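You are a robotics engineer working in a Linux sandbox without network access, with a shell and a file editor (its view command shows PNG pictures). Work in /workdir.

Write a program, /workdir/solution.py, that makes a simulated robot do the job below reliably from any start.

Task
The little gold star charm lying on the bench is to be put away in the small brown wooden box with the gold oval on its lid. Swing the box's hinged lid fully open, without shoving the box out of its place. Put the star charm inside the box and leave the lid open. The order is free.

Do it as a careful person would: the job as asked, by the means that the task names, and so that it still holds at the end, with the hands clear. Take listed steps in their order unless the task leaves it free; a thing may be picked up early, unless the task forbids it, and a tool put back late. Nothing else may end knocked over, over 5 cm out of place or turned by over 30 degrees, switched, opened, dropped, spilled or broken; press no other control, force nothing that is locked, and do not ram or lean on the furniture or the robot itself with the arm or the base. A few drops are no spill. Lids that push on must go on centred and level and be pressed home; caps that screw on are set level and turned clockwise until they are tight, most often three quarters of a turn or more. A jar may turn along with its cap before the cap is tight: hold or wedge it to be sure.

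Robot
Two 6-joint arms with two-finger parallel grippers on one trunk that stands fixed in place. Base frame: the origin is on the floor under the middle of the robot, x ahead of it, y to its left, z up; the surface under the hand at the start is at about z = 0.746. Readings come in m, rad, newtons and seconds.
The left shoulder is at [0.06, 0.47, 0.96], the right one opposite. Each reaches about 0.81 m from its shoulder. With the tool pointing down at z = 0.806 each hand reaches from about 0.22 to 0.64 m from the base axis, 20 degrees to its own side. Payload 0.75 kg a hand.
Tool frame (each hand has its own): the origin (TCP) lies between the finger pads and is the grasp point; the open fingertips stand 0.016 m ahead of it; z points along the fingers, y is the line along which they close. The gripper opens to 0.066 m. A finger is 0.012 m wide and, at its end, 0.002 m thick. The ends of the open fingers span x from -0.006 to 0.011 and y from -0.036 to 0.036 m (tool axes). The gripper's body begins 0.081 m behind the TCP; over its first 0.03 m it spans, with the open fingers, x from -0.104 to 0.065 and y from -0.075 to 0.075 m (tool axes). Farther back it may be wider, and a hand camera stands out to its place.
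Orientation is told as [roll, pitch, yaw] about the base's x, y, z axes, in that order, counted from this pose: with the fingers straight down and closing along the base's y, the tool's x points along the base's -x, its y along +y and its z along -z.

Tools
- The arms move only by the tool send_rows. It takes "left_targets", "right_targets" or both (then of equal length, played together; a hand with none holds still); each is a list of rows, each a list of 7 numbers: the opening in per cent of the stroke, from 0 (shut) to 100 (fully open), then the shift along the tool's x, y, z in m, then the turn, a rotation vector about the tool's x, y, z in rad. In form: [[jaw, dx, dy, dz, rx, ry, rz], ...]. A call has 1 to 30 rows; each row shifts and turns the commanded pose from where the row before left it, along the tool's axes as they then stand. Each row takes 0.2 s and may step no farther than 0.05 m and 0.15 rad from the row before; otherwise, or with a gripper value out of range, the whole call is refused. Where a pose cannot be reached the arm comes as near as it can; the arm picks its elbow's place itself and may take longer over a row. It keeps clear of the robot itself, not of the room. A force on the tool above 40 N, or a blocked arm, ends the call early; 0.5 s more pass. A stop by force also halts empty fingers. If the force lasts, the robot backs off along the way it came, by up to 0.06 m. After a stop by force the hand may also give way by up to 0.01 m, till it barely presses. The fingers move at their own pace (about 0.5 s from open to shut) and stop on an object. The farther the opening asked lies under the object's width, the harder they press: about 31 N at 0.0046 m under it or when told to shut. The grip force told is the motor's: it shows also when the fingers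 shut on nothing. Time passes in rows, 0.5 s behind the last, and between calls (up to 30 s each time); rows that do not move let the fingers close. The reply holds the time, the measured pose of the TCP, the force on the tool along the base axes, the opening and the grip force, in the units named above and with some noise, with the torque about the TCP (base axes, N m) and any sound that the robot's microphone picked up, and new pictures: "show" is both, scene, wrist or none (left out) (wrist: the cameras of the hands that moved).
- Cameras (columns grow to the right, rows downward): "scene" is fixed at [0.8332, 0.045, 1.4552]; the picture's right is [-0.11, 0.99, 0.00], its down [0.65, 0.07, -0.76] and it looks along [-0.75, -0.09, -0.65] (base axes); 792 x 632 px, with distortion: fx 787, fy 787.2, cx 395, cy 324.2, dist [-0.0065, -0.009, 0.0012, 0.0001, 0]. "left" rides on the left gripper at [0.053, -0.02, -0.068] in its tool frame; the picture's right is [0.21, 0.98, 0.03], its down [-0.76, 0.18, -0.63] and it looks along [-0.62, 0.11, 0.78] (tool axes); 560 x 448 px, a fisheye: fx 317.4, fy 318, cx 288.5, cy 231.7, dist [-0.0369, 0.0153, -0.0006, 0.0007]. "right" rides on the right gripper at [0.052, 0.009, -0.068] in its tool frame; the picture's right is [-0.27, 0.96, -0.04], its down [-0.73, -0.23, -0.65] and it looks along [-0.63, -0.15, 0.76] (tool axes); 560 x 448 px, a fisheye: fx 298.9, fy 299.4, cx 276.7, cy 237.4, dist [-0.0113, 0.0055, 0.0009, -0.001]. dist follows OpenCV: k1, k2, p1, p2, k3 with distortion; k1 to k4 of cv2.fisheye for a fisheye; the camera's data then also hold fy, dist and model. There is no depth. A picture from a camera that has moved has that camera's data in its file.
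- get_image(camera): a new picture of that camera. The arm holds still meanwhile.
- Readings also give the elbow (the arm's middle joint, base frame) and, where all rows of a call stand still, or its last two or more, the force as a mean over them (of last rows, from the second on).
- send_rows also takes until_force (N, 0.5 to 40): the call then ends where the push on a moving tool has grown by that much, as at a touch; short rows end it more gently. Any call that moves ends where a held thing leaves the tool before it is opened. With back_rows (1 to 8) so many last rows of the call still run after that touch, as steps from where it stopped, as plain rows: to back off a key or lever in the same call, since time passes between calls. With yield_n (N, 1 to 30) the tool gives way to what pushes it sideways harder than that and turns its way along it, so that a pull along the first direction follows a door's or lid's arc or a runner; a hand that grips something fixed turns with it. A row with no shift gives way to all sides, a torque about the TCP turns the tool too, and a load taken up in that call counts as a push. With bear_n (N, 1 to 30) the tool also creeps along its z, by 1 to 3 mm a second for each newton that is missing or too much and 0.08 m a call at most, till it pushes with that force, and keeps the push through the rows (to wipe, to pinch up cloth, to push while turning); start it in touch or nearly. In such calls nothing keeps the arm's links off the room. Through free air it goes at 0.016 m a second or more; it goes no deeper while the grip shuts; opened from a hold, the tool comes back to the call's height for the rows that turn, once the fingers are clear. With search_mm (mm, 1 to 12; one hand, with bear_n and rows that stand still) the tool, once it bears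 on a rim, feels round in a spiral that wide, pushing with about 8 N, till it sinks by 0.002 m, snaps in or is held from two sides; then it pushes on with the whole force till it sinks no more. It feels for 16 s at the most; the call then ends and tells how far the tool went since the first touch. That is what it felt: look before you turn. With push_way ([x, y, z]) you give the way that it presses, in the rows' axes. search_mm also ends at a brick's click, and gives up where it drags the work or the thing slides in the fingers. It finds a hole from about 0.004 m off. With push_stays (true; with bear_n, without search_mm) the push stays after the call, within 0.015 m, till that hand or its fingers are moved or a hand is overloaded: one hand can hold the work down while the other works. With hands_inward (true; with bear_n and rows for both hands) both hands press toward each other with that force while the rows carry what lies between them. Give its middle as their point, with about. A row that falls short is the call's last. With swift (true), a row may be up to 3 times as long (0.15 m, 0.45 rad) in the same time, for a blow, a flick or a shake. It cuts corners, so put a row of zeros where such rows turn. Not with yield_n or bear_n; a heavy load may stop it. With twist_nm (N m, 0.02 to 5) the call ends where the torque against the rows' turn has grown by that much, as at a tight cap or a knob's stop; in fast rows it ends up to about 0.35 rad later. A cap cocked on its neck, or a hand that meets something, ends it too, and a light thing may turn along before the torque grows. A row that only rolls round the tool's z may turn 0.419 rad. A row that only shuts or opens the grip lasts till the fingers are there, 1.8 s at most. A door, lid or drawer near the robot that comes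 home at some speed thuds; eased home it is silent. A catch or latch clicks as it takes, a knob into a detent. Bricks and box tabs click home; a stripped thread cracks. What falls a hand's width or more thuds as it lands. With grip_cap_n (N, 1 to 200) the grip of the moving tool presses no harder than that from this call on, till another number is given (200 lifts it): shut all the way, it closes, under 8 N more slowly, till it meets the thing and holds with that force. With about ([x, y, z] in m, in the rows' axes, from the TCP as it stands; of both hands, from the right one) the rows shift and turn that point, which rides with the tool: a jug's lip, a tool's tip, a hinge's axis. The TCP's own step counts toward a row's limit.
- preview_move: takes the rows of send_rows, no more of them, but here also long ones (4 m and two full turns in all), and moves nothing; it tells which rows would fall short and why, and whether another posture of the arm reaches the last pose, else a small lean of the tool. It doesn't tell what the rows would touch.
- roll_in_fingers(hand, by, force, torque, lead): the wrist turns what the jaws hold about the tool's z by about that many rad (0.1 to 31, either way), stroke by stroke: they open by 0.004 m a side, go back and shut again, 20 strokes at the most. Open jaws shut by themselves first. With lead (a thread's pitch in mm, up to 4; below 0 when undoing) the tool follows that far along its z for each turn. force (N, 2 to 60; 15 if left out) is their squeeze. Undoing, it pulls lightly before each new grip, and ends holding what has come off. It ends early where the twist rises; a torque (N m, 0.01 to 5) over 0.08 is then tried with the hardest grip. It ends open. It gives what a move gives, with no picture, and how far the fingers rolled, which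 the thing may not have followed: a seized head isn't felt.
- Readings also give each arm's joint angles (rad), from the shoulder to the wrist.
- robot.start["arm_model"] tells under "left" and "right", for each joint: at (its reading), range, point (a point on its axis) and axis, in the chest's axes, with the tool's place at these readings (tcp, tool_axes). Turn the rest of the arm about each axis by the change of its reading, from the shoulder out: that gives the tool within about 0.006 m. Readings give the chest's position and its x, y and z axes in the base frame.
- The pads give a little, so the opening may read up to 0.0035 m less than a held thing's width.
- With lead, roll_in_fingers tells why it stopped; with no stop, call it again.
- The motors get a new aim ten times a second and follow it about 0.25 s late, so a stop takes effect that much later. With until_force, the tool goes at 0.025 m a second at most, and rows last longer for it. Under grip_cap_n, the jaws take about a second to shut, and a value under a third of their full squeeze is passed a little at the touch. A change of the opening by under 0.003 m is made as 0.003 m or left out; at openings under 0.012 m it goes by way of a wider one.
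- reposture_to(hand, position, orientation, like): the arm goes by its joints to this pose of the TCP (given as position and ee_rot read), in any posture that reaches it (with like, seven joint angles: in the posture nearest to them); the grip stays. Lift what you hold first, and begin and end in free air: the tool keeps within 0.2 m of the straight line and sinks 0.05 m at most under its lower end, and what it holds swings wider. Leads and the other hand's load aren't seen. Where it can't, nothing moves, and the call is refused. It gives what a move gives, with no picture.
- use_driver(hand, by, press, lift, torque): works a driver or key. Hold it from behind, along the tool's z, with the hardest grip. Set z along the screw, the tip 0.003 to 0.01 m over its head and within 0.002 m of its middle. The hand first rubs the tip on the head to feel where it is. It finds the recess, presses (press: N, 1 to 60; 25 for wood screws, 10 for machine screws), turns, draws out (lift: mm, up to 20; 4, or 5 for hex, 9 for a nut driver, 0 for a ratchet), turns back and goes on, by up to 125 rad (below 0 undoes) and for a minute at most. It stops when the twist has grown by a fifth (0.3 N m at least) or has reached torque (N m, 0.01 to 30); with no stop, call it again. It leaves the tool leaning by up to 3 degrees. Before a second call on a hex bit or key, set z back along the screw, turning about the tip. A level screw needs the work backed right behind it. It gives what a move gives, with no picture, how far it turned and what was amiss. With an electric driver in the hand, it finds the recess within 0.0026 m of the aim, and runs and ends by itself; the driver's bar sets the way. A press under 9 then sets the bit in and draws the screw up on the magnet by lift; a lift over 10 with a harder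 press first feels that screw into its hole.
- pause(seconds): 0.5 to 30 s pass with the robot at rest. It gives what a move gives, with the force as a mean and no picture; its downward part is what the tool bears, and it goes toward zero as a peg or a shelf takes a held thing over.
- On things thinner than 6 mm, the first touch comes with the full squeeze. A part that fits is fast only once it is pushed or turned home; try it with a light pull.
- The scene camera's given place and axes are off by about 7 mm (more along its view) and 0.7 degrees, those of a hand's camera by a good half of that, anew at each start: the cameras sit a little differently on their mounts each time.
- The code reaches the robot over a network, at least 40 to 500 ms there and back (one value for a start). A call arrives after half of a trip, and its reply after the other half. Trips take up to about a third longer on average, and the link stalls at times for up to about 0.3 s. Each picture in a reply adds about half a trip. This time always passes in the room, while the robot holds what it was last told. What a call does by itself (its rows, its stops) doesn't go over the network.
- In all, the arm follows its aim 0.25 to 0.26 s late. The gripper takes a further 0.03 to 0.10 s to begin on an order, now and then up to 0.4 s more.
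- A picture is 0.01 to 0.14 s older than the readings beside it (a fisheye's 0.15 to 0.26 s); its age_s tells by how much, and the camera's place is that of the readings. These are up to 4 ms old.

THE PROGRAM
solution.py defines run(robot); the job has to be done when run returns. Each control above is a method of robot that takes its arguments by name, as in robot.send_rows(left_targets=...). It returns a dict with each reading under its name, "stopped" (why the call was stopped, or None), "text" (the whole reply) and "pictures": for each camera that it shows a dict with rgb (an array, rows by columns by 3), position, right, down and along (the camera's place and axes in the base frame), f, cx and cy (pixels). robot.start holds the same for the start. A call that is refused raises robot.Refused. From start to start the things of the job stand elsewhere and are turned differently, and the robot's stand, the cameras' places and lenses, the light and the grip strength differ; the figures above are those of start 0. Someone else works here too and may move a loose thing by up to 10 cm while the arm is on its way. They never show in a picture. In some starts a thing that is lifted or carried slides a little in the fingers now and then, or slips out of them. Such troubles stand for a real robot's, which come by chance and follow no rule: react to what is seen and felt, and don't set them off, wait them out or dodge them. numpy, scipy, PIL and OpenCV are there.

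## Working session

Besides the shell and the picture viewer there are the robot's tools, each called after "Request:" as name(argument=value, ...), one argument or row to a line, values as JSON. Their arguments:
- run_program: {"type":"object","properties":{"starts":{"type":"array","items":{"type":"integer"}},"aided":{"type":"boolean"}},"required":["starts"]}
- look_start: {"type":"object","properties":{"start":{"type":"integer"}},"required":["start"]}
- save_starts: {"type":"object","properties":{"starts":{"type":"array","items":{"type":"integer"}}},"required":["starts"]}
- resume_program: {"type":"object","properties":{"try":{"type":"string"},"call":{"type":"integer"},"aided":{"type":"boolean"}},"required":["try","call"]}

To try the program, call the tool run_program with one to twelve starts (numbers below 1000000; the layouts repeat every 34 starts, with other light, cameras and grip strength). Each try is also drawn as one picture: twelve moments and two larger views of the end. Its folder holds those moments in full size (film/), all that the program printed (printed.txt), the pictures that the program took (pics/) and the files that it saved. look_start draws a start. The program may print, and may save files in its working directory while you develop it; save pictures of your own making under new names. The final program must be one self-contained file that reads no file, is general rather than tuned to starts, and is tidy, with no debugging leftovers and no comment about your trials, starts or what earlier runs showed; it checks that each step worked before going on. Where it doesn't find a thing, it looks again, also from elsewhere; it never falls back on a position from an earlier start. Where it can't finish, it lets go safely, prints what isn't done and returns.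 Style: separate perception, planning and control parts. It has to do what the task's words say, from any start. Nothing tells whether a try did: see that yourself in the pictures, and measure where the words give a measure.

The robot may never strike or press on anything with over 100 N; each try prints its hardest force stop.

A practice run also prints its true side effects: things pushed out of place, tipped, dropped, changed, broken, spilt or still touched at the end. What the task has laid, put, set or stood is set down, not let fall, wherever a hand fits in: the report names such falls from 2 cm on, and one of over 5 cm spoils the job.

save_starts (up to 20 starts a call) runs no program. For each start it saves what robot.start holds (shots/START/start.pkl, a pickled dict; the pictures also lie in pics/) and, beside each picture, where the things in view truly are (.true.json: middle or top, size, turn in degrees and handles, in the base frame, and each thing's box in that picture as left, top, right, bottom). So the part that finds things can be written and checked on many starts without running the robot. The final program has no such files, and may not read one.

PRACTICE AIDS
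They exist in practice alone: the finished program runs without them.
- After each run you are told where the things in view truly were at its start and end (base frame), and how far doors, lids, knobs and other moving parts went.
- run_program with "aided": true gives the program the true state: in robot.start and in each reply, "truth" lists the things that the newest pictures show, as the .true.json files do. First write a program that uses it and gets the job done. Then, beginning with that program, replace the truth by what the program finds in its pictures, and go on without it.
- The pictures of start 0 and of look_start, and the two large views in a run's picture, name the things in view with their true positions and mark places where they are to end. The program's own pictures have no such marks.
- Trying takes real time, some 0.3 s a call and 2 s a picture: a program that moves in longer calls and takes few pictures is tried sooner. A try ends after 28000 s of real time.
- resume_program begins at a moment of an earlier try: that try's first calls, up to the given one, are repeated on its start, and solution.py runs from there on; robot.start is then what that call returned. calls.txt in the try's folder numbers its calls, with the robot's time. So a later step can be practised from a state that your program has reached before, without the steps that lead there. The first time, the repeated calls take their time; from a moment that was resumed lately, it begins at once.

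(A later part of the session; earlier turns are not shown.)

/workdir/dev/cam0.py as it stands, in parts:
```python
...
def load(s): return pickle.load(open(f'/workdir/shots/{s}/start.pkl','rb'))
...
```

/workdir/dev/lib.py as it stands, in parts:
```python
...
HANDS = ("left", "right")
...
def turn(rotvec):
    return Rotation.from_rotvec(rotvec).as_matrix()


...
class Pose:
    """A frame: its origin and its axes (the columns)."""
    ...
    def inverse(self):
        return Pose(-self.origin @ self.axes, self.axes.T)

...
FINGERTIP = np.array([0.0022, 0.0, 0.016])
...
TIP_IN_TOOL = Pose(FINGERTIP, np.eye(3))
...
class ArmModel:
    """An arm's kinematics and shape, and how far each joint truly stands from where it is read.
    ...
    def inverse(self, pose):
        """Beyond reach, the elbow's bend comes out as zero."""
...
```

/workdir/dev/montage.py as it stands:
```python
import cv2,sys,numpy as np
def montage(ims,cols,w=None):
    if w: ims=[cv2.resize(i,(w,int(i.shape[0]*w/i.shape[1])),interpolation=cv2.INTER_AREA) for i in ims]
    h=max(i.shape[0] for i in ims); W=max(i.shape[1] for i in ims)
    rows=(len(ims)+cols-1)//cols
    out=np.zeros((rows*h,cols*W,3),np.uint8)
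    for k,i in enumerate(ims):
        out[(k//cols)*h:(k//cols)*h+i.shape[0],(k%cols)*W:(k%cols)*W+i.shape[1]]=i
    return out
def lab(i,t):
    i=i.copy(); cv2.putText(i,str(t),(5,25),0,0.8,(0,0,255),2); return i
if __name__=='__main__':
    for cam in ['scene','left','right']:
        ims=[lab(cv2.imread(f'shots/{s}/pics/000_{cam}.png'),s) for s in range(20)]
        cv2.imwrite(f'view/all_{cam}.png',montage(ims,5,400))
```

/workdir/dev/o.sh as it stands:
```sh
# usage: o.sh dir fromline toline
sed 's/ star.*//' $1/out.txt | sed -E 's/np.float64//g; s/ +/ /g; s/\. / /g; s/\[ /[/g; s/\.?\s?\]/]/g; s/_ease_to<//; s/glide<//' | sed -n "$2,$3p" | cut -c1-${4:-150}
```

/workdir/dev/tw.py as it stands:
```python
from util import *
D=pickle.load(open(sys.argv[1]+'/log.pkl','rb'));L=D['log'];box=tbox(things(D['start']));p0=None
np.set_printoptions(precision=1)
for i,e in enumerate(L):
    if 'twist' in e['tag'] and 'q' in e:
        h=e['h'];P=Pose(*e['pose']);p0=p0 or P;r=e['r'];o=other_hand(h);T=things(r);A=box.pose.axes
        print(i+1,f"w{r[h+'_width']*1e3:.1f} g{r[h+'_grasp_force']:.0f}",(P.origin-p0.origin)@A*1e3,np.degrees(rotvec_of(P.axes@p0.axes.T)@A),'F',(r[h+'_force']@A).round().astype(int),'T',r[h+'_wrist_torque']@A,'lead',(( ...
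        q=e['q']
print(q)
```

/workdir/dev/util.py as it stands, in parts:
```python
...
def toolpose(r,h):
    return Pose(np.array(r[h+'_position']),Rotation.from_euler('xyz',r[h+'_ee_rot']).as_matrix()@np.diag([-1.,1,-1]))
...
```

View /workdir/view/a.png

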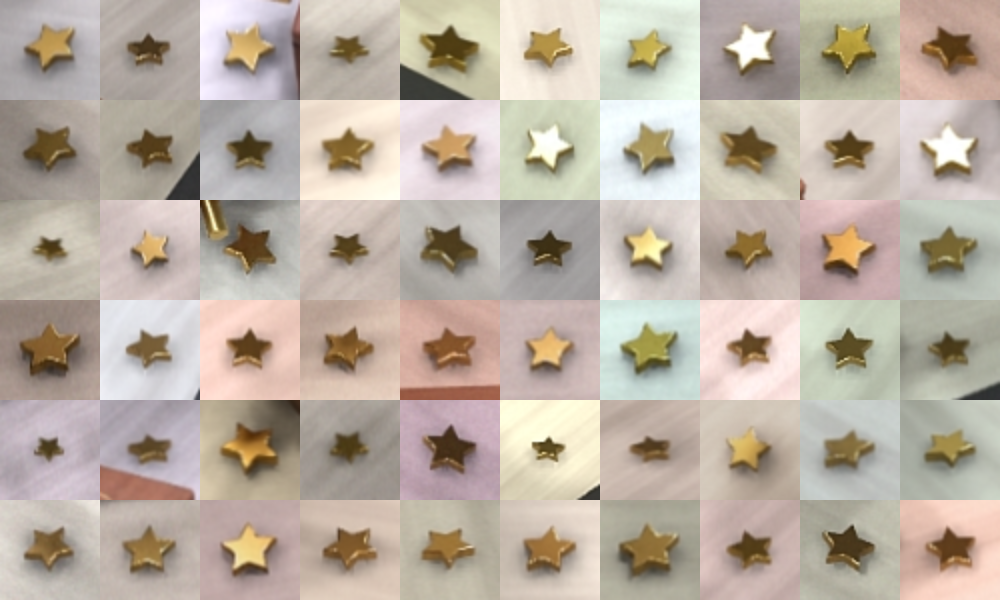

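Request:
run_program(
  starts=[1,0,14,19],
  aided=true,
)

```text
start 1: the program ran to its end; ended at 74 s after 36 calls; force stops 0; side effects: the hand isn't clear of music box lid; picture: runs/027_start1/film.png
truly, at the start (base frame, m): music box lid middle [0.329, 0.004, 0.822], turned to -0.0 degrees (shut 0.0, open 100.0); star charm middle [0.398, -0.161, 0.757], turned 63.0 degrees; music box middle [0.329, 0.004, 0.785], turned 98.0 degrees; music box crank middle [0.388, 0.03, 0.784], turned to 0.5 degrees (shut 0.0, open 360.0); nail drill bit middle [0.364, 0.264, 0.766], turned to 0.0 degrees (shut 0.0, open 360.0); ring middle [0.463, 0.177, 0.761], turned -68.0 degrees; bangle middle [0.5, 0.131, 0.763], turned -68.0 degrees; ring dish middle [0.494, 0.147, 0.76], turned -68.0 degrees; ring middle [0.497, 0.191, 0.762], turned -68.0 degrees; felt cleaning pad middle [0.505, 0.252, 0.768]; nail drill switch middle [0.384, 0.354, 0.784], slid to 0.0 (shut 0.0, open 0.008); make-up brush middle [0.51, 0.031, 0.764], turned 4.0 degrees; nail drill middle [0.383, 0.35, 0.767], turned -102.0 degrees; make-up brush middle [0.513, 0.002, 0.764], turned 4.0 degrees; nail polish cap middle [0.523, 0.341, 0.809], turned -64.0 degrees; brush washer key middle [0.477, -0.147, 0.782], slid to -0.0 (shut 0.0, open 0.002)
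truly, at the end (base frame, m): music box lid middle [0.322, -0.001, 0.822], turned to -0.0 degrees (shut 0.0, open 100.0); star charm middle [0.398, -0.161, 0.757], turned 63.0 degrees; music box middle [0.322, -0.001, 0.785], turned 95.0 degrees; music box crank middle [0.383, 0.021, 0.784], turned to 0.8 degrees (shut 0.0, open 360.0); make-up brush middle [0.51, 0.031, 0.764], turned 4.0 degrees; bangle middle [0.5, 0.131, 0.763], turned -68.0 degrees; make-up brush middle [0.513, 0.002, 0.764], turned 4.0 degrees; ring dish middle [0.494, 0.147, 0.76], turned -68.0 degrees; ring middle [0.463, 0.177, 0.761], turned -68.0 degrees; make-up brush middle [0.52, -0.041, 0.764], turned 8.0 degrees; ring middle [0.497, 0.191, 0.762], turned -68.0 degrees; brush washer key middle [0.477, -0.147, 0.782], slid to -0.0 (shut 0.0, open 0.002); brush washer middle [0.529, -0.132, 0.793], turned -74.0 degrees; brush washer mat middle [0.543, -0.128, 0.788], turned to -0.0 degrees (shut 0.0, open 360.0); nail drill bit middle [0.364, 0.264, 0.766], turned to 0.0 degrees (shut 0.0, open 360.0); felt cleaning pad middle [0.505, 0.252, 0.768]
truly, parts that move: music box lid turns from 0 (shut) to 100 (open) degrees: -0 at the start, -0 to -0 on the way, -0 at the end; music box crank turns from 0 (shut) to 360 (open) degrees: 0.5 at the start, 0.5 to 0.8 on the way, 0.8 at the end; nail drill bit turns from 0 (shut) to 360 (open) degrees: 0 at the start, 0 to 0 on the way, 0 at the end; nail drill switch slides from 0 (shut) to 8 (open) mm: 0 at the start, 0 to 0 on the way, 0 at the end; brush washer key slides from 0 (shut) to 2 (open) mm: -0 at the start, -0 to -0 on the way, -0 at the end; bag sealer arm turns from 0 (shut) to 18 (open) degrees: -0 at the start, -0 to -0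 on the way, -0 at the end; brush washer mat turns from 0 (shut) to 360 (open) degrees: -0 at the start, -0 to -0 on the way, -0 at the end
EXC

start 0: the program ran to its end; ended at 102 s after 40 calls; force stops 0; side effects: none; picture: runs/027_start0/film.png
truly, at the start (base frame, m): music box lid middle [0.282, 0.133, 0.819], turned to 6.6 degrees (shut 0.0, open 100.0); star charm middle [0.416, -0.213, 0.749], turned -110.0 degrees; music box middle [0.282, 0.133, 0.777], turned 82.0 degrees; music box crank middle [0.346, 0.141, 0.776], turned to 0.5 degrees (shut 0.0, open 360.0); brush washer key middle [0.499, -0.234, 0.774], slid to -0.0 (shut 0.0, open 0.002); bangle middle [0.55, 0.029, 0.755], turned -101.0 degrees; ring dish middle [0.553, 0.047, 0.752], turned -101.0 degrees; nail drill switch middle [0.52, 0.268, 0.776], slid to 0.0 (shut 0.0, open 0.008); ring middle [0.545, 0.092, 0.753], turned -101.0 degrees; make-up brush middle [0.572, -0.076, 0.756], turned -2.0 degrees; make-up brush middle [0.571, -0.106, 0.756], turned -2.0 degrees; brush washer mat middle [0.567, -0.236, 0.78], turned to -0.0 degrees (shut 0.0, open 360.0); brush washer middle [0.553, -0.235, 0.785], turned -92.0 degrees; make-up brush middle [0.57, -0.136, 0.756], turned -2.0 degrees; nail drill middle [0.522, 0.265, 0.759], turned -62.0 degrees; ring middle [0.58, 0.085, 0.754], turned -101.0 degrees
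truly, at the end (base frame, m): 
truly, parts that move: music box lid turns from 0 (shut) to 100 (open) degrees: 6.6 at the start, 6.4 to 98.4 on the way, 98.4 at the end; music box crank turns from 0 (shut) to 360 (open) degrees: 0.5 at the start, 0.5 to 3.1 on the way, 3.1 at the end; brush washer key slides from 0 (shut) to 2 (open) mm: -0 at the start, -0 to -0 on the way, -0 at the end; nail drill switch slides from 0 (shut) to 8 (open) mm: 0 at the start, 0 to 0 on the way, 0 at the end; brush washer mat turns from 0 (shut) to 360 (open) degrees: -0 at the start, -0 to -0 on the way, -0 at the end; nail drill bit turns from 0 (shut) to 360 (open) degrees: 0 at the start, 0 to 0 on the way, 0 at the end; bag sealer arm turns from 0 (shut) to 18 (open) degrees: -0 at the start, -0 to -0 on the way, -0 at the end; music box swan turns from 0 (shut) to 360 (open) degrees: -0.4 at the start, -0.4 to -0.4 on the way, -0.4 at the end

start 14: the program ran to its end; ended at 88 s after 57 calls; force stops 1, the hardest at 40 N; side effects: the hand isn't clear of music box lid; picture: runs/027_start14/film.png
truly, at the start (base frame, m): music box lid middle [0.422, 0.0, 0.811], turned to -0.0 degrees (shut 0.0, open 100.0); star charm middle [0.314, -0.091, 0.746], turned -92.0 degrees; music box middle [0.422, 0.0, 0.774], turned 134.0 degrees; music box crank middle [0.455, 0.055, 0.773], turned to 0.5 degrees (shut 0.0, open 360.0); brush washer key middle [0.561, -0.152, 0.771], slid to -0.0 (shut 0.0, open 0.002); nail drill bit middle [0.45, 0.205, 0.754], turned to 0.0 degrees (shut 0.0, open 360.0); nail drill switch middle [0.448, 0.296, 0.773], slid to 0.0 (shut 0.0, open 0.008); nail drill middle [0.448, 0.293, 0.756], turned -89.0 degrees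; brush washer mat middle [0.616, -0.193, 0.776], turned to -0.0 degrees (shut 0.0, open 360.0); brush washer middle [0.604, -0.184, 0.781], turned -126.0 degrees; water jug middle [0.575, -0.339, 0.806], turned -109.0 degrees; bangle middle [0.526, 0.068, 0.751], turned -126.0 degrees; ring middle [0.545, 0.125, 0.75], turned -126.0 degrees; make-up brush middle [0.585, -0.06, 0.753], turned 1.0 degrees; ring dish middle [0.536, 0.081, 0.749], turned -126.0 degrees; make-up brush middle [0.598, -0.1, 0.753], turned -10.0 degrees
truly, at the end (base frame, m): music box lid middle [0.424, -0.001, 0.811], turned to -0.0 degrees (shut 0.0, open 100.0); star charm middle [0.314, -0.091, 0.746], turned -92.0 degrees; music box middle [0.424, -0.001, 0.774], turned 133.0 degrees; music box crank middle [0.457, 0.054, 0.773], turned to 1.1 degrees (shut 0.0, open 360.0); bangle middle [0.526, 0.068, 0.751], turned -126.0 degrees; ring dish middle [0.536, 0.081, 0.749], turned -126.0 degrees; ring middle [0.545, 0.125, 0.75], turned -126.0 degrees; ring middle [0.576, 0.103, 0.75], turned -126.0 degrees; nail drill bit middle [0.45, 0.205, 0.754], turned to 0.0 degrees (shut 0.0, open 360.0); make-up brush middle [0.584, -0.03, 0.753], turned 1.0 degrees; felt cleaning pad middle [0.589, 0.19, 0.756]; make-up brush middle [0.585, -0.06, 0.753], turned 1.0 degrees; make-up brush middle [0.598, -0.1, 0.753], turned -10.0 degrees; brush washer middle [0.604, -0.184, 0.781], turned -126.0 degrees; nail drill middle [0.448, 0.293, 0.756], turned -89.0 degrees; nail polish cap middle [0.576, 0.284, 0.798], turned -69.0 degrees
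truly, parts that move: music box lid turns from 0 (shut) to 100 (open) degrees: -0 at the start, -0 to 0.1 on the way, -0 at the end; music box crank turns from 0 (shut) to 360 (open) degrees: 0.5 at the start, 0.5 to 1.1 on the way, 1.1 at the end; brush washer key slides from 0 (shut) to 2 (open) mm: -0 at the start, -0 to -0 on the way, -0 at the end; nail drill bit turns from 0 (shut) to 360 (open) degrees: 0 at the start, 0 to 0 on the way, 0 at the end; nail drill switch slides from 0 (shut) to 8 (open) mm: 0 at the start, 0 to 0 on the way, 0 at the end; brush washer mat turns from 0 (shut) to 360 (open) degrees: -0 at the start, -0 to -0 on the way, -0 at the end; bag sealer arm turns from 0 (shut) to 18 (open) degrees: -0 at the start, -0 to -0 on the way, -0 at the end; ultrasonic cleaner key slides from 0 (shut) to 2 (open) mm: -0 at the start, -0 to -0 on the way, -0 at the end
EXC

start 19: the program ran to its end; ended at 67 s after 33 calls; force stops 0; side effects: music box is still touched; music box lid is still touched; picture: runs/027_start19/film.png
truly, at the start (base frame, m): music box lid middle [0.307, 0.155, 0.819], turned to -0.0 degrees (shut 0.0, open 100.0); star charm middle [0.266, 0.054, 0.755], turned 93.0 degrees; music box middle [0.307, 0.155, 0.783], turned -166.0 degrees; nail drill switch middle [0.443, 0.357, 0.781], slid to 0.0 (shut 0.0, open 0.008); nail drill middle [0.446, 0.354, 0.764], turned -45.0 degrees; music box crank middle [0.275, 0.211, 0.781], turned to 0.5 degrees (shut 0.0, open 360.0); gel brush middle [0.571, 0.469, 0.831], turned -90.0 degrees; loose nail tip middle [0.448, 0.476, 0.754], turned 47.0 degrees; gel brush middle [0.571, 0.496, 0.831], turned -90.0 degrees; nail drill bit middle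 [0.508, 0.292, 0.763], turned to 0.0 degrees (shut 0.0, open 360.0); nail polish cap middle [0.596, 0.372, 0.807], turned -88.0 degrees; nail polish cap middle [0.596, 0.408, 0.807], turned -115.0 degrees; brush washer key middle [0.493, -0.132, 0.779], slid to -0.0 (shut 0.0, open 0.002); loose nail tip middle [0.519, 0.453, 0.754], turned -70.0 degrees; gel brush pot middle [0.571, 0.483, 0.794], turned -90.0 degrees; nail polish cap middle [0.616, 0.31, 0.807], turned -56.0 degrees
truly, at the end (base frame, m): music box lid middle [0.308, 0.136, 0.819], turned to 0.0 degrees (shut 0.0, open 100.0); star charm middle [0.266, 0.054, 0.755], turned 93.0 degrees; music box middle [0.308, 0.135, 0.783], turned -164.0 degrees; music box crank middle [0.275, 0.191, 0.781], turned to 0.5 degrees (shut 0.0, open 360.0); nail drill switch middle [0.443, 0.357, 0.781], slid to 0.0 (shut 0.0, open 0.008); nail drill middle [0.446, 0.354, 0.764], turned -45.0 degrees; ring middle [0.553, 0.185, 0.758], turned -90.0 degrees; felt cleaning pad middle [0.571, 0.248, 0.765]; ring dish middle [0.571, 0.143, 0.757], turned -90.0 degrees; bangle middle [0.571, 0.125, 0.76], turned -90.0 degrees; make-up brush middle [0.546, 0.039, 0.762], turned -6.0 degrees; nail polish bottle middle [0.616, 0.31, 0.775], turned -56.0 degrees; loose nail tip middle [0.519, 0.453, 0.754], turned -70.0 degrees; make-up brush middle [0.561, -0.002, 0.762], turned 0.0 degrees; nail polish bottle middle [0.596, 0.408, 0.775], turned -115.0 degrees; make-up brush middle [0.561, -0.032, 0.762], turned 0.0 degrees
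truly, parts that move: music box lid turns from 0 (shut) to 100 (open) degrees: -0 at the start, -0 to -0 on the way, 0 at the end; nail drill switch slides from 0 (shut) to 8 (open) mm: 0 at the start, 0 to 0 on the way, 0 at the end; music box crank turns from 0 (shut) to 360 (open) degrees: 0.5 at the start, 0.3 to 0.5 on the way, 0.5 at the end; nail drill bit turns from 0 (shut) to 360 (open) degrees: 0 at the start, 0 to 0 on the way, 0 at the end; brush washer key slides from 0 (shut) to 2 (open) mm: -0 at the start, -0 to -0 on the way, -0 at the end
EXC
```

```bash
cd /workdir && bash dev/o.sh runs/027_start1 21 38 140; echo; bash dev/o.sh runs/027_start19 17 36 140; python dev/tw.py runs/027_start14 | sed -E 's/ +/ /g'
```

```text
21 l settle<home_in at [367.3 45.9 830] miss [-1.2 0.2 -0.6] w 66.0 F [19 -22 -2] lid -0.0 box [0.329, 0.004, 0.785] 98.0 t0
22 l unlatch<open_lid at [369.7 45.2 802.8] miss [1.3 -0.5 4.3] w 66.0 F [2 -2 5] lid -0.0 box [0.329, 0.004, 0.785] 98.0 t0
 sight 23 left 0.82 [-0 -0 0.4] [-0.1 0 -0.1] lid -0.1 box [320.4 1.6 757.7] 8.8 lid -0.0 box [0.329, 0.004, 0.785] 98.0 t0
24 l settle<unlatch at [367.9 45.3 797.4] miss [-0.5 -0.3 -1.3] w 66.0 F [5 -5 5] lid -0.0 box [0.329, 0.004, 0.785] 98.0 t0
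25 l settle<unlatch at [365.7 46.4 792.4] miss [-2.7 0.8 -6.2] w 66.0 F [19 -22 -5] lid -0.0 box [0.329, 0.004, 0.785] 98.0 t0
26 l settle<unlatch at [367.6 47.4 795.1] miss [-0.8 1.7 -3.6] w 66.0 F [2 -2 -6] lid -0.0 box [0.329, 0.004, 0.785] 98.0 t0
27 l settle<unlatch at [369.1 45.6 797.6] miss [0.7 -0.1 -1.1] w 66.0 F [-3 4 -7] lid -0.0 box [0.329, 0.004, 0.785] 98.0 t0
 k tab_height 28 823.5 w 66.0 tq -0.4 Fz -7 lid -0.0 box [0.329, 0.004, 0.785] 98.0 t0
29 l unlatch<open_lid at [364.6 33.7 801.9] miss [4.6 0.8 3.2] w 66.0 F [-16 23 1] lid -0.0 box [0.324, 0.001, 0.785] 96.0 t0
30 l set_jaws<unlatch<open_lid at [364.3 33.6 801.3] w 56.8 F [-6 9 3] lid 0.0 box [0.323, -0.001, 0.785] 95.0 t0
 !! Setback 30 the fingers have missed the tab
31 l set_jaws<unlatch<open_lid at [363.1 33.1 801.3] w 65.8 F [-5 8 2] lid -0.0 box [0.323, -0.001, 0.785] 95.0 t0
32 l relax<unlatch at [363.3 33.2 800.6] w 65.9 F [14 -15 0] lid -0.0 box [0.323, -0.001, 0.785] 95.0 t0
33 r relax<unlatch at [300.6 -52.6 839.2] w 0.0 F [-1 -4 -1] lid -0.0 box [0.323, -0.001, 0.785] 95.0 t0
34 r unlatch<open_lid at [300.8 -52.9 868.7] miss [0.2 -0.3 -0.5] w 0.0 F [0 0 -9] lid -0.0 box [0.323, -0.001, 0.785] 95.0 t0
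35 l unlatch<open_lid at [362.3 33.9 800.4] miss [-1 0.6 -2.2] w 65.9 F [21 -22 -3] lid -0.0 box [0.322, -0.001, 0.785] 95.0 t0
36 l unlatch<open_lid at [374.5 34 803] miss [-5.6 -1.9 -0.6] w 65.8 F [-19 22 1] lid -0.0 box [0.322, -0.001, 0.785] 95.0 t0
Traceback (most recent call last):

 sight 17 left 0.75 [2 8 -2.7] [0.1 0.1 0.1] lid 0.0 box [306.7 160.1 752.5] 103.4 lid -0.0 box [0.307, 0.155, 0.783] -166.0 t0
18 l settle<home_in at [329 222.3 828.8] miss [-0.4 1.1 -0.7] w 66.0 F [2 -2 7] lid -0.0 box [0.307, 0.155, 0.783] -166.0 t0
 sight 19 left 0.72 [-0.2 -1 -0.5] [0.2 0.1 0] lid 0.0 box [306.9 159 752.3] 103.4 lid -0.0 box [0.307, 0.155, 0.783] -166.0 t0
20 l settle<home_in at [329.2 219.2 825.7] miss [-0.3 -0.9 0.5] w 66.0 F [-11 7 2] lid -0.0 box [0.307, 0.155, 0.783] -166.0 t0
21 l unlatch<open_lid at [331.1 220.3 794.6] miss [1.4 0.2 1.3] w 66.0 F [4 -2 6] lid -0.0 box [0.307, 0.155, 0.783] -166.0 t0
 sight 22 left 0.73 [-0.7 -0.8 0.7] [0.1 0.2 -0.4] lid 0.0 box [307.2 158 752.7] 103.1 lid -0.0 box [0.307, 0.155, 0.783] -166.0 t0
23 l settle<unlatch at [329.7 218.5 793.3] miss [-0.4 -0.4 -0.4] w 66.0 F [-1 1 4] lid -0.0 box [0.307, 0.155, 0.783] -166.0 t0
 k tab_height 24 819.2 w 66.0 tq -0.2 Fz 4 lid -0.0 box [0.307, 0.155, 0.783] -166.0 t0
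25 l unlatch<open_lid at [322.3 207.8 794.4] miss [0.8 1.4 0.6] w 66.0 F [12 -9 -7] lid -0.0 box [0.306, 0.15, 0.783] -164.0 t0
26 l set_jaws<unlatch<open_lid at [322.1 208 794.4] w 65.3 F [7 -3 -5] lid 0.0 box [0.305, 0.15, 0.783] -164.0 t0
 sight 27 left 0.78 [-0.9 -4.3 -0.5] [-0.1 0.1 -177.5] lid -0.0 box [306.5 153.4 752.5] -74.4 lid 0.0 box [0.305, 0.15, 0.783] -164.0 t0
 !! Setback 27 the right hand cannot reach that far
28 l set_jaws<unlatch<open_lid at [322.2 207.9 794.5] w 66.0 F [-1 -0 -1] lid -0.0 box [0.305, 0.15, 0.783] -164.0 t0
29 l relax<unlatch at [321.8 207.5 794.4] w 66.0 F [-4 4 -2] lid -0.0 box [0.305, 0.15, 0.783] -164.0 t0
30 r relax<unlatch at [268 114.3 834.5] w 0.0 F [1 4 -1] lid -0.0 box [0.305, 0.15, 0.783] -164.0 t0
31 r unlatch<open_lid at [266.6 112.1 857.9] miss [-1.4 -2.2 -6.7] w 0.0 F [-2 -4 -9] lid -0.0 box [0.305, 0.15, 0.783] -164.0 t0
32 l unlatch<open_lid at [320.6 207.9 795.4] miss [-1.1 0.2 -1] w 66.0 F [-4 1 -12] lid 0.0 box [0.304, 0.15, 0.783] -164.0 t0
33 l unlatch<open_lid at [325.4 193.2 795.1] miss [-0.8 1.9 -2.4] w 66.0 F [-10 12 2] lid 0.0 box [0.308, 0.135, 0.783] -164.0 t0
Traceback (most recent call last):
 File "solution.py", line 1316, in run
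39 w64.5 g32 [0. 0. 0.] [0. 0. 0.] F [-1 26 2] T [-0.3 -0.1 0. ] lead [ -3 -3 15 -2 -13 3] H [ 0 -1 22] -0.0
41 w64.5 g32 [ 0. -0. -0.2] [ 0. -0. 0.] F [ 1 -8 -7] T [ 0.8 -0.1 0. ] lead [ -1 -40 17 -1 -16 13] H [ 0 0 24] 0.0
42 w64.5 g31 [-0. 0.1 -0.2] [-0.2 0.1 -0.1] F [ 2 -37 -3] T [ 1.6 0.2 -0. ] lead [ -2 -43 19 0 -20 20] H [ 1 0 23] 0.1
43 w64.5 g31 [-0.1 -0.2 -0.2] [-0.2 0.1 -0.1] F [-2 17 -6] T [0.5 0.1 0.3] lead [ -2 -44 15 1 -18 27] H [-1 0 23] 0.1
44 w64.5 g32 [-0. -0.1 -0.2] [-0.2 0.1 -0.1] F [ 3 -20 -3] T [1.6 0.3 0.1] lead [ -2 -53 28 1 -31 36] H [ 0 0 22] 0.1
45 w64.5 g32 [ 0.2 -0.4 -0.6] [-0.7 0.1 -0.5] F [ 3 -34 -3] T [1.5 0.3 0.2] lead [ -2 -58 31 1 -34 35] H [ 0 -1 23] 0.1
46 w64.5 g31 [ 0.2 -0.5 -0.6] [-0.7 0.1 -0.5] F [ 2 -22 -6] T [1.3 0.3 0.2] lead [ -3 -62 33 1 -35 37] H [ 1 0 23] 0.1
47 w64.5 g32 [ 0.5 -0.6 -0.9] [-1.2 0. -0.9] F [ 3 -38 -7] T [1.7 0.4 0.1] lead [ -3 -63 29 0 -31 30] H [ 1 0 24] 0.1
48 w64.5 g32 [ 0.5 -0.6 -0.9] [-1.2 0. -0.9] F [ 3 -35 -9] T [1.4 0.3 0.2] lead [ -4 -65 26 0 -27 25] H [-1 1 23] 0.1
49 w64.5 g31 [ 0.5 -0.6 -0.9] [-1.2 0. -0.9] F [ 2 -37 -11] T [1.2 0.2 0. ] lead [ -4 -69 27 -1 -27 21] H [ 1 0 23] 0.1
50 w64.5 g31 [ 0.5 -0.7 -0.9] [-1.2 0. -0.9] F [ 1 -6 -12] T [0.6 0.1 0.1] lead [ -5 -73 28 -1 -26 17] H [ 0 0 23] 0.1
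[-0.8 1.2 0.6 -0.2 1.4 -1.6]
```

```bash
cd /workdir && cat dev/stiff.py; cat dev/e9.py | head -40; cat dev/e12.py | head -30; cat dev/tq2.py | head -20
```

```text
from util import *
np.set_printoptions(precision=1)
for run in sys.argv[1:]:
    D=pickle.load(open(f'runs/{run}/log.pkl','rb'))
    for h in HANDS:
      k=ArmModel(D['start'],h,np.array([.05,0,-.068]));print(run,h)
      for i,e in enumerate(D['log']):
        if 'aim' not in e or e['h']!=h or 'push' not in e['tag'] or i%4>1: continue
        r=e['r'];q=e['q'];T=lambda q:k.forward(q)@TIP_IN_TOOL.inverse();t0=T(q)
        J=np.array([np.r_[T(q+s).origin-t0.origin,rotvec_of(T(q+s).axes@t0.axes.T)]/1e-5 for s in 1e-5*np.eye(6)])
        tau=-J@np.r_[r[h+'_force'],r[h+'_wrist_torque']]
        print(i+1,(e['aim']-q)*1e3,' '.join('%.2f'%x for x in tau))

def run(robot):
    J=Job(robot);A=J.arms
    for a in A.values(): a.travel(rest_pose(a.model),J.obst(a))
    L=A['left' if J.box.front[1]>0 else 'right']
    L.travel(plan_view(L.model,J.box.pose.to_world([0,0,0.07]),0.11,J.obst(L)),J.obst(L));J.sight(L,0.04,True)
    ax=turn([0,0.36,0])@tool_axes([1,0,0],-UP)
    def deep(d): return J.box.pose@Pose(np.array([0.0455,0,0.066-d])+ax@[0.005,0,0],ax)
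    L.opening=0.03;L.travel(deep(-0.03),J.obst(L));J.sight(L,0.005);L.settle(deep(-0.012));J.sight(L,0.005);L.settle(deep(-0.008))
    for d in (0.003,0.012,0.022,0.032,0.042):
        L.glide([deep(d)],0.004);L.set_jaws(0);say(' k depth',d,J.box.pose.to_local(L.pose.origin)*1e3,L.width,tstr(LOG[-1]['r']));L.look();L.set_jaws(0.03)
    L.glide([deep(-0.04)])
    for s,yaw in ((-1,0),(-1,0.1),(-1,0.2)):
        out=heading(s*np.pi/4+yaw);ax=tool_axes(out,-UP*np.cos(.55)-out*np.sin(.55))
        g=lambda:J.box.pose@Pose(np.array([0.0425,s*0.06,0.05])-0.012*out+ax@[0.005,0,0],ax)
        L.opening=0.05;L.travel(backed_off(g(),0.05),J.obst(L));J.sight(L,0.005);L.settle(backed_off(g(),0.025));L.glide([g()],0.005)
        for f in (6,200):
            L.set_jaws(0,f);L.look();say(' k corner',yaw,f,L.width,LOG[-2]['r'][L.hand+'_grasp_force'],tstr(LOG[-1]['r']))
        L.read(robot.pause(seconds=3));say(' k later',L.width)
        L.set_jaws(0.05);L.glide([backed_off(L.pose,0.05)])

def run(robot):
    J=Job(robot);A=J.arms
    for a in A.values(): a.travel(rest_pose(a.model),J.obst(a))
    H=A['left']
    H.travel(plan_view(H.model,J.box.pose.to_world([0,0,0.07]),0.11,J.obst(H)),J.obst(H));J.sight(H,0.02,True);J.tracker.box=replace(J.box,angle=0)
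    gf=lambda:LOG[-1]['r']['left_grasp_force']
    pt=np.array([0.3,0.33,J.box.pose.origin[2]])
    hp=Pose(pt,H.pose.axes);H.opening=0.0
    H.glide([Pose(level(pt)+0.9*UP,hp.axes),hp.shifted(0.012*UP)]);say(' k free',H.load.round(0))
    H.glide([hp.shifted(-0.003*UP)],0.003,False);H.bear_down(24);say(' k pressed',H.load.round(0))
    t=unit(np.cross(UP,pt-H.model.shoulder))
    for d in (1,1,1,1,-1,-1,-1,-1,-1,-1):
        H._ease_to(H.aim+[d*0.03,0,0,0,0,0]);say(' k drag',round((H.pose.origin-pt)@t*1e3,1),(H.load@t).round(0),H.load[2].round(0))
    H.relax();H.glide([Pose(level(pt)+0.9*UP,hp.axes)])
    J.take(H,Stroke('left',1,0,0.45,0,1),8);z0=H.pose.origin[2]
    for k in range(16):
        if not H._ease_to(H.aim+H._wind_up(-2.5*UP)): break
        say(' k',round((H.pose.origin[2]-z0)*1e3,1),round(H.width*1e3,1),gf(),H.load.round(0))
        if H.pose.origin[2]<z0-0.008 or H.load[2]>32: break
    H.relax();H.set_jaws(0.04);H.glide([backed_off(H.pose,0.06)])
from util import *
np.set_printoptions(precision=1)
run,h,a,b=sys.argv[1],sys.argv[2],int(sys.argv[3]),int(sys.argv[4])
D=pickle.load(open(f'runs/{run}/log.pkl','rb'))
k=ArmModel(D['start'],h,np.array([.05,0,-.068]));q0=None;aim=None
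for i,e in enumerate(D['log']):
    if 'aim' in e and e['h']==h: aim=e['aim']
    if 'aim' not in e or not a<=i+1<=b: continue
    r=e['r'];q=k.inverse(toolpose(r,h)@TIP_IN_TOOL);T=lambda q:k.forward(q)@TIP_IN_TOOL.inverse();t0=T(q)
    if q0 is None:q0=q
    J=np.array([np.r_[T(q+s).origin-t0.origin,rotvec_of(T(q+s).axes@t0.axes.T)]/1e-5 for s in 1e-5*np.eye(6)])
    tau=-J@np.r_[r[h+'_force'],r[h+'_wrist_torque']]
    f=lambda v,p:' '.join(p%x for x in v)
    print(i+1,'q',f((q-q0)*1e3,'%.0f'),'| lead',f((aim-q)*1e3,'%.0f'),'| tau',f(tau,'%.1f'),'| w %.1f'%(r[h+'_width']*1e3))
print('per Nm about front', (J[:,3:]@-tbox(things(D['start'])).front).round(2))
```

```bash
cd /workdir && cat > dev/ld.py <<'EOF'
from util import *
D=pickle.load(open(sys.argv[1]+'/log.pkl','rb'));L=D['log'];q=None
for i,e in enumerate(L):
    if 'q' in e and e['h'][0]==sys.argv[2]:
        if q is not None and int(sys.argv[3])<=i+1<=int(sys.argv[4]): print(i+1,e['tag'][:12],len(e['kw'][e['h']+'_targets']),'dq',((e['q']-q)*1e3).round().astype(int),'daim',((e['aim']-a)*1e3).round().astype(int),'lead',((e['aim']-e['q'])*1e3).round(1))
        q=e['q'];a=e['aim']
EOF
python dev/ld.py runs/027_start1 l 0 36 | sed -E 's/ +/ /g'; python dev/ld.py runs/027_start14 l 0 40 | sed -E 's/ +/ /g'
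```

```text
3 travel<trave 22 dq [ -996 569 -353 24 -401 -1001] daim [-988 596 -359 10 -413 -991] lead [ -3.1 9.4 -0.2 0.9 -15.1 -1.3]
5 travel<trave 22 dq [1000 -573 361 -10 357 1001] daim [ 990 -601 361 6 379 992] lead [-13.3 -18.4 -0.7 17.3 6.6 -10.3]
14 travel<trave 25 dq [ -793 979 -861 -160 34 -1246] daim [ -785 1007 -861 -176 21 -1241] lead [-4.7 9.7 -1.2 0.3 -6.6 -5.6]
16 glide<settle 5 dq [ 3 27 68 1 -100 9] daim [ 11 22 93 -3 -112 21] lead [ 3.6 4.5 23.5 -4. -18.7 6.2]
18 glide<settle 2 dq [ 4 2 33 -7 -31 3] daim [ 2 0 13 -6 -13 0] lead [ 1.7 2.6 4. -3.7 -0.5 3.2]
19 glide<settle 2 dq [ -3 -2 -23 0 21 -1] daim [ -8 -35 -35 0 26 0] lead [ -3.6 -30.3 -7.2 -3.5 5. 4.1]
20 glide<settle 2 dq [ 0 1 1 -3 4 6] daim [ 0 0 15 0 0 0] lead [ -3.3 -31. 7.2 -0.9 1.5 -2.4]
21 glide<settle 2 dq [-1 0 4 4 -3 -1] daim [ 0 0 3 8 -8 0] lead [ -2.5 -31.5 6.8 3.2 -3.3 -1.3]
22 glide<unlatc 8 dq [ 4 41 16 -4 -59 19] daim [ 5 77 30 -10 -74 20] lead [ -0.9 4.9 20.8 -2.8 -18.5 0.3]
24 glide<settle 2 dq [ -2 2 14 -1 -17 -1] daim [ -5 0 14 0 -15 0] lead [ -3.5 2.7 20.5 -1.8 -16.6 1.4]
25 glide<settle 2 dq [ -1 -2 21 -2 -19 2] daim [ 0 -35 0 0 0 0] lead [ -2.1 -30.8 -0.8 0.2 2.6 -1. ]
26 glide<settle 2 dq [ 2 1 -11 5 14 -1] daim [ 3 0 -15 7 10 0] lead [ -1. -31.6 -4.2 2.2 -1. -0.2]
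27 glide<settle 2 dq [ 0 -1 -8 0 2 -1] daim [ 0 0 -10 0 7 0] lead [ -0.8 -31.4 -6.2 1.7 4.8 0.7]
29 glide<unlatc 12 dq [ -33 57 -127 33 96 138] daim [ -41 90 -110 26 85 145] lead [-8.8 1.9 10.5 -5.1 -6.6 7.8]
30 set_jaws<unl 2 dq [-1 1 1 0 -1 2] daim [0 0 0 0 0 0] lead [-8.2 1.3 9.7 -5.4 -5.5 5.4]
31 set_jaws<unl 2 dq [-2 -1 2 -2 -1 3] daim [0 0 0 0 0 0] lead [-6.4 2.2 7.7 -3.4 -4.6 2.6]
32 _ease_to<rel 3 dq [ 0 1 1 0 -2 1] daim [ -1 -18 15 -4 -10 2] lead [ -7.8 -16.7 22. -7.6 -12.9 3.6]
35 glide<unlatc 2 dq [-1 -2 5 0 0 -2] daim [ 0 -20 0 0 10 0] lead [ -7.1 -34.8 16.7 -7.5 -3.1 5.8]
36 glide<unlatc 8 dq [ 17 32 -73 2 40 20] daim [ 28 79 -101 6 52 16] lead [ 3.4 11.9 -11.3 -4.1 9.2 1.9]
3 travel<trave 20 dq [-814 821 -802 -24 -206 -806] daim [-805 850 -815 -38 -209 -798] lead [ -0.3 14.2 -19. -0.8 -0.1 1.1]
5 travel<trave 20 dq [ 808 -801 788 63 214 797] daim [ 800 -837 810 84 230 789] lead [ -9.1 -21.8 2.9 20.3 16.3 -7. ]
16 travel<trave 1 dq [ -662 1014 -868 -207 -84 -1720] daim [ -657 1041 -870 -227 -106 -1714] lead [-4.1 5.8 1.1 0.8 -5.4 -1.5]
18 glide<settle 4 dq [ 14 18 40 -17 -60 24] daim [ 22 14 63 -21 -70 30] lead [ 4.5 1.4 24.5 -2.7 -15. 5.1]
20 glide<settle 2 dq [ 3 -1 26 -9 -27 13] daim [ 2 -38 15 -4 -20 13] lead [ 3.4 -35.4 13.8 2.5 -7.5 5.4]
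21 glide<settle 2 dq [ -4 1 -23 11 12 4] daim [-10 -2 -34 13 16 0] lead [ -1.9 -37.8 2.2 4.3 -4.4 1.3]
22 glide<settle 2 dq [ 5 -5 18 -9 -11 1] daim [ 9 -2 23 -10 -9 0] lead [ 1.7 -35.4 7.4 2.7 -1.9 0.2]
23 glide<unlatc 8 dq [ -1 45 3 1 -48 -3] daim [ -5 83 18 0 -61 0] lead [ -2.1 2.3 21.9 2. -15.2 3. ]
25 glide<settle 2 dq [ -3 5 7 2 -10 12] daim [ 0 4 11 0 -9 19] lead [ 0.7 1.3 24.9 -0.1 -14.3 9.8]
27 glide<unlatc 11 dq [ -18 103 -194 15 135 157] daim [ -23 107 -219 19 148 150] lead [-4. 5.2 -0.5 4. -1.4 2.2]
28 set_jaws<unl 2 dq [ -1 8 -17 4 13 0] daim [0 0 0 0 0 0] lead [ -3.1 -3.1 16.2 -0.3 -14.2 2.7]
39 set_jaws<twi 2 dq [ 0 0 1 2 -1 0] daim [0 0 0 0 0 0] lead [ -2.9 -2.7 14.8 -2.2 -13.3 3.1]
```

```bash
cd /workdir && nproc && cat > dev/ik0.py <<'EOF'
from util import *
out=[]
for f in sorted(glob.glob('runs/0[12]*/log.pkl')):
    if int(f[5:8])<13: continue
    D=pickle.load(open(f,'rb'))
    for h in HANDS:
        m=ArmModel(D['start'],h,np.array([.05,0,-.068]));seq=[]
        for e in D['log']:
            if e['r'].get('stopped') or 'out of reach' in e['r']['text']: break
            if e['call']=='send_rows' and h+'_targets' in e['kw']:
                seq.append((np.array(e['kw'][h+'_targets']),m.inverse(toolpose(e['r'],h)@TIP_IN_TOOL),e['tag'],np.array(e['r'][h+'_joint angles'])))
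        P=toolpose(D['start'],h)
        if len(seq)>5: out.append((f[5:-8],h,m.shoulder,m.upper,m.fore,m.wrist_to_tip-FINGERTIP,(P.origin,P.axes),m.inverse(P@TIP_IN_TOOL),seq))
pickle.dump(out,open('/tmp/ik.pkl','wb'));print(len(out),sum(len(o[-1]) for o in out),sum(len(s[0]) for o in out for s in o[-1]))
np.set_printoptions(precision=4)
for s in out[-2][-1][3:8]: print(s[1],s[3])
print(D['start']['arm_model']['left'])
EOF
python dev/ik0.py; which gcc cc g++ clang
```

```text
2
47 980 6673
[-0.616   0.2754  1.9064 -0.2233  0.7818 -1.8238] [0.616 0.079 0.    2.103 0.223 0.78  1.824]
[-0.6708  0.3026  1.9346 -0.2331  0.7113 -2.004 ] [0.67  0.106 0.    2.131 0.234 0.712 2.004]
[-0.649   0.3551  1.9907 -0.2718  0.6089 -1.9463] [0.649 0.159 0.    2.187 0.272 0.609 1.944]
[-0.6539  0.3697  1.9838 -0.279   0.6039 -1.947 ] [0.654 0.175 0.    2.18  0.279 0.604 1.948]
[-0.6501  0.4541  2.0014 -0.3115  0.5068 -1.9132] [0.649 0.258 0.    2.197 0.311 0.506 1.911]
{'at': [0.33859, -0.18692, 0.0, 1.83853, -0.0007, 1.50168, 0.33755], 'range': [[-3.05433, 3.05433], [-1.81514, 1.22173], [0.0, 0.0], [0.03491, 3.10669], [-3.05433, 3.05433], [-1.8326, 2.19911], [-3.05433, 3.05433]], 'point': [[0.06, 0.47, -0.048], [0.06, 0.47, 0.0], [0.06, 0.47, 0.0], [0.0626, 0.4691, 0.3058], [0.2506, 0.4029, 0.2897], [0.3446, 0.3698, 0.2816], [0.3435, 0.3703, 0.1769]], 'axis': [[0.0, 0.0, -1.0], [0.3321, 0.9432, 0.0], [0.0, 0.0, 0.0], [0.3321, 0.9432, 0.0], [-0.9402, 0.331, 0.0807], [0.3322, 0.9432, 0.0007], [0.0108, -0.0046, 0.9999]], 'slides': [False, False, False, False, False, False, False], 'tcp': [0.3426, 0.3707, 0.0819], 'tool_axes': [[-1.0, 0.0003, 0.01], [0.0003, 1.0, 0.0046], [-0.01, 0.0046, -0.9999]]}which: no gcc in (/usr/local/sbin:/usr/local/bin:/usr/sbin:/usr/bin:/sbin:/bin)
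which: no cc in (/usr/local/sbin:/usr/local/bin:/usr/sbin:/usr/bin:/sbin:/bin)
which: no g++ in (/usr/local/sbin:/usr/local/bin:/usr/sbin:/usr/bin:/sbin:/bin)
which: no clang in (/usr/local/sbin:/usr/local/bin:/usr/sbin:/usr/bin:/sbin:/bin)
```

```bash
cd /workdir && cat > dev/ik1.py <<'EOF'
from util import *
S=pickle.load(open('/tmp/ik.pkl','rb'));N=len(S)
sh=np.array([s[2] for s in S]);a,b=S[0][3],S[0][4];wt=S[0][5]
def Ry(t):
    c,s=np.cos(t),np.sin(t);R=np.zeros((len(t),3,3));R[:,0,0]=c;R[:,2,2]=c;R[:,0,2]=s;R[:,2,0]=-s;R[:,1,1]=1;return R
def Rz(t):
    c,s=np.cos(t),np.sin(t);R=np.zeros((len(t),3,3));R[:,0,0]=c;R[:,1,1]=c;R[:,0,1]=-s;R[:,1,0]=s;R[:,2,2]=1;return R
def fk(q,sh):
    R0=Rz(q[:,0]);R1=R0@Ry(q[:,1]);R2=R1@Ry(q[:,2]);R3=R2@Rz(q[:,3]);R4=R3@Ry(q[:,4]);R5=R4@Rz(q[:,5])
    e=sh+a*R1[:,:,2];w=e+b*R2[:,:,2];p=w+R5@wt
    ax=np.stack([R0[:,:,2],R0[:,:,1],R0[:,:,1],R2[:,:,2],R3[:,:,1],R5[:,:,2]],1);o=np.stack([sh,sh,e,w,w,w],1)
    return p,R5,np.concatenate([np.cross(ax,p[:,None]-o),ax],2).transpose(0,2,1)
def rv(R): return 0.5*np.stack([R[:,2,1]-R[:,1,2],R[:,0,2]-R[:,2,0],R[:,1,0]-R[:,0,1]],1)
def prep(sub):
    seqs=[];obs=[]
    for n,s in enumerate(S):
        P=Pose(*s[6]);T=[]
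        for rows,q,tag,_ in s[-1]:
            if any(k in tag for k in ('ease','strive')): break
            for r in rows:
                for k in range(1,sub+1): T.append(P@Pose(r[1:4]*k/sub,turn(r[4:]*k/sub)))
                P=T[-1]
            if 'travel' in tag or 'settle' in tag: obs.append((n,len(T)-1,q))
        seqs.append(T)
    M=max(map(len,seqs));seqs=[T+T[-1:]*(M-len(T)) for T in seqs]
    return np.array([[p.origin for p in T] for T in seqs]),np.array([[p.axes for p in T] for T in seqs]),obs
PRE={}
def sim(lam,w,tp,tr,its=30,sub=2,least=0):
    if sub not in PRE: PRE[sub]=prep(sub)
    TP,TR,obs=PRE[sub];q=np.array([s[7] for s in S]);Q=[];W=np.array([1,1,1,w,w,w])
    for t in range(TP.shape[1]):
        act=np.arange(N)
        for it in range(its):
            p,R,J=fk(q[act],sh[act]);e=np.c_[TP[act,t]-p,rv(TR[act,t]@R.transpose(0,2,1))]
            k=(np.linalg.norm(e[:,:3],axis=1)>tp)|(np.linalg.norm(e[:,3:],axis=1)>tr)|(it<least)
            if not k.any(): break
            act=act[k];J=J[k]*W[:,None];e=e[k]*W
            q[act]+=(J.transpose(0,2,1)@np.linalg.solve(J@J.transpose(0,2,1)+lam**2*np.eye(6),e[...,None]))[...,0]
        Q.append(q.copy())
    return np.array(Q),obs
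def resid(Q,obs,play):
    q=Q[0].copy();O=[]
    for t in range(len(Q)): q=np.clip(q,Q[t]-play,Q[t]+play);O.append(q)
    n=np.array([o[0] for o in obs]);r=np.array([o[2]-O[o[1]][o[0]] for o in obs])
    for k in set(n): r[n==k]-=np.median(r[n==k],0)
    return r
def score(*a,**k):
    Q,obs=sim(*a,**k);ps=np.array([0,.001,.002,.003,.004,.006,.008,.014,.017,.02])
    R=np.array([np.abs(resid(Q,obs,p)).mean(0) for p in ps]);return R.min(0)*1e3,ps[R.argmin(0)]*1e3
if __name__=='__main__':
    print('exact',*score(1e-4,1,1e-5,1e-5))
    for lam,w in ((0.001,0.3),(0.02,0.3),(0.05,0.3),(0.05,0.1),(0.1,0.3),(0.05,1)):
        for tp,tr in ((5e-4,.005),(5e-4,.01),(1e-3,.01),(1e-3,.02)):
            print(lam,w,tp,tr,*score(lam,w,tp,tr))
EOF
time python dev/ik1.py
```

```text
exact [ 2.87 10.9  19.49  6.7  11.32  7.52] [ 1. 17.  6.  2.  4.  0.]
0.001 0.3 0.0005 0.005 [ 2.91 10.9  19.47  6.53 11.33  7.31] [ 2. 17.  6.  2.  4.  0.]
0.001 0.3 0.0005 0.01 [ 2.91 10.89 19.46  6.53 11.34  7.32] [ 2. 17.  6.  2.  4.  0.]
0.001 0.3 0.001 0.01 [ 2.91 10.89 19.46  6.54 11.34  7.32] [ 2. 17.  6.  2.  4.  0.]
0.001 0.3 0.001 0.02 [ 2.91 10.89 19.47  6.55 11.35  7.3 ] [ 2. 17.  6.  2.  4.  0.]
0.02 0.3 0.0005 0.005 [ 2.96 10.92 19.51  6.45 11.38  6.97] [ 1. 17.  6.  2.  4.  0.]
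0.02 0.3 0.0005 0.01 [ 2.96 10.91 19.5   6.4  11.39  6.94] [ 1. 17.  6.  2.  4.  0.]
0.02 0.3 0.001 0.01 [ 2.96 10.9  19.49  6.42 11.39  6.93] [ 1. 17.  6.  2.  4.  0.]
0.02 0.3 0.001 0.02 [ 2.96 10.9  19.5   6.42 11.39  6.9 ] [ 1. 17.  6.  2.  4.  0.]
0.05 0.3 0.0005 0.005 [ 3.05 10.99 19.58  6.75 11.47  6.87] [ 1. 17.  4.  1.  4.  0.]
0.05 0.3 0.0005 0.01 [ 3.05 10.98 19.57  6.62 11.47  6.76] [ 1. 17.  4.  1.  4.  0.]
0.05 0.3 0.001 0.01 [ 3.22 11.08 19.8   6.76 11.71  6.96] [ 1. 17.  4.  1.  4.  0.]
0.05 0.3 0.001 0.02 [ 3.22 11.07 19.78  6.76 11.72  6.99] [ 1. 17.  4.  1.  4.  0.]
0.05 0.1 0.0005 0.005 [ 3.21 11.15 19.77  7.82 12.15  7.18] [ 1. 17.  4.  1.  4.  0.]
0.05 0.1 0.0005 0.01 [ 4.02 11.62 20.09  9.23 12.93  9.85] [ 0. 17.  3. 14.  3.  0.]
0.05 0.1 0.001 0.01 [ 4.15 11.71 20.21  9.38 13.13 10.04] [ 0. 17.  3. 14.  4.  0.]
0.05 0.1 0.001 0.02 [4.63 4.69 5.65 9.01 6.46 9.96] [ 0. 14.  2. 14.  3.  0.]
0.1 0.3 0.0005 0.005 [ 3.13 11.12 19.66  6.98 11.67  6.88] [ 1. 17.  4.  1.  4.  0.]
0.1 0.3 0.0005 0.01 [ 3.13 11.12 19.66  6.81 11.67  6.83] [ 1. 17.  4.  1.  4.  0.]
0.1 0.3 0.001 0.01 [ 3.19 11.24 19.98  7.09 12.    6.97] [ 1. 17.  3.  1.  4.  0.]
0.1 0.3 0.001 0.02 [ 3.19 11.24 19.97  7.13 12.04  7.01] [ 1. 17.  3.  1.  4.  0.]
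0.05 1 0.0005 0.005 [ 2.98 10.92 19.55  6.66 11.35  7.33] [ 1. 17.  6.  2.  4.  0.]
0.05 1 0.0005 0.01 [ 2.98 10.91 19.54  6.66 11.34  7.34] [ 1. 17.  6.  2.  4.  0.]
0.05 1 0.001 0.01 [ 3.11 10.98 19.69  6.65 11.47  7.36] [ 1. 17.  4.  2.  4.  0.]
0.05 1 0.001 0.02 [ 3.11 10.98 19.7   6.65 11.47  7.33] [ 1. 17.  4.  2.  4.  0.]
real	0m6.673s
user	0m6.790s
sys	0m0.052s
```

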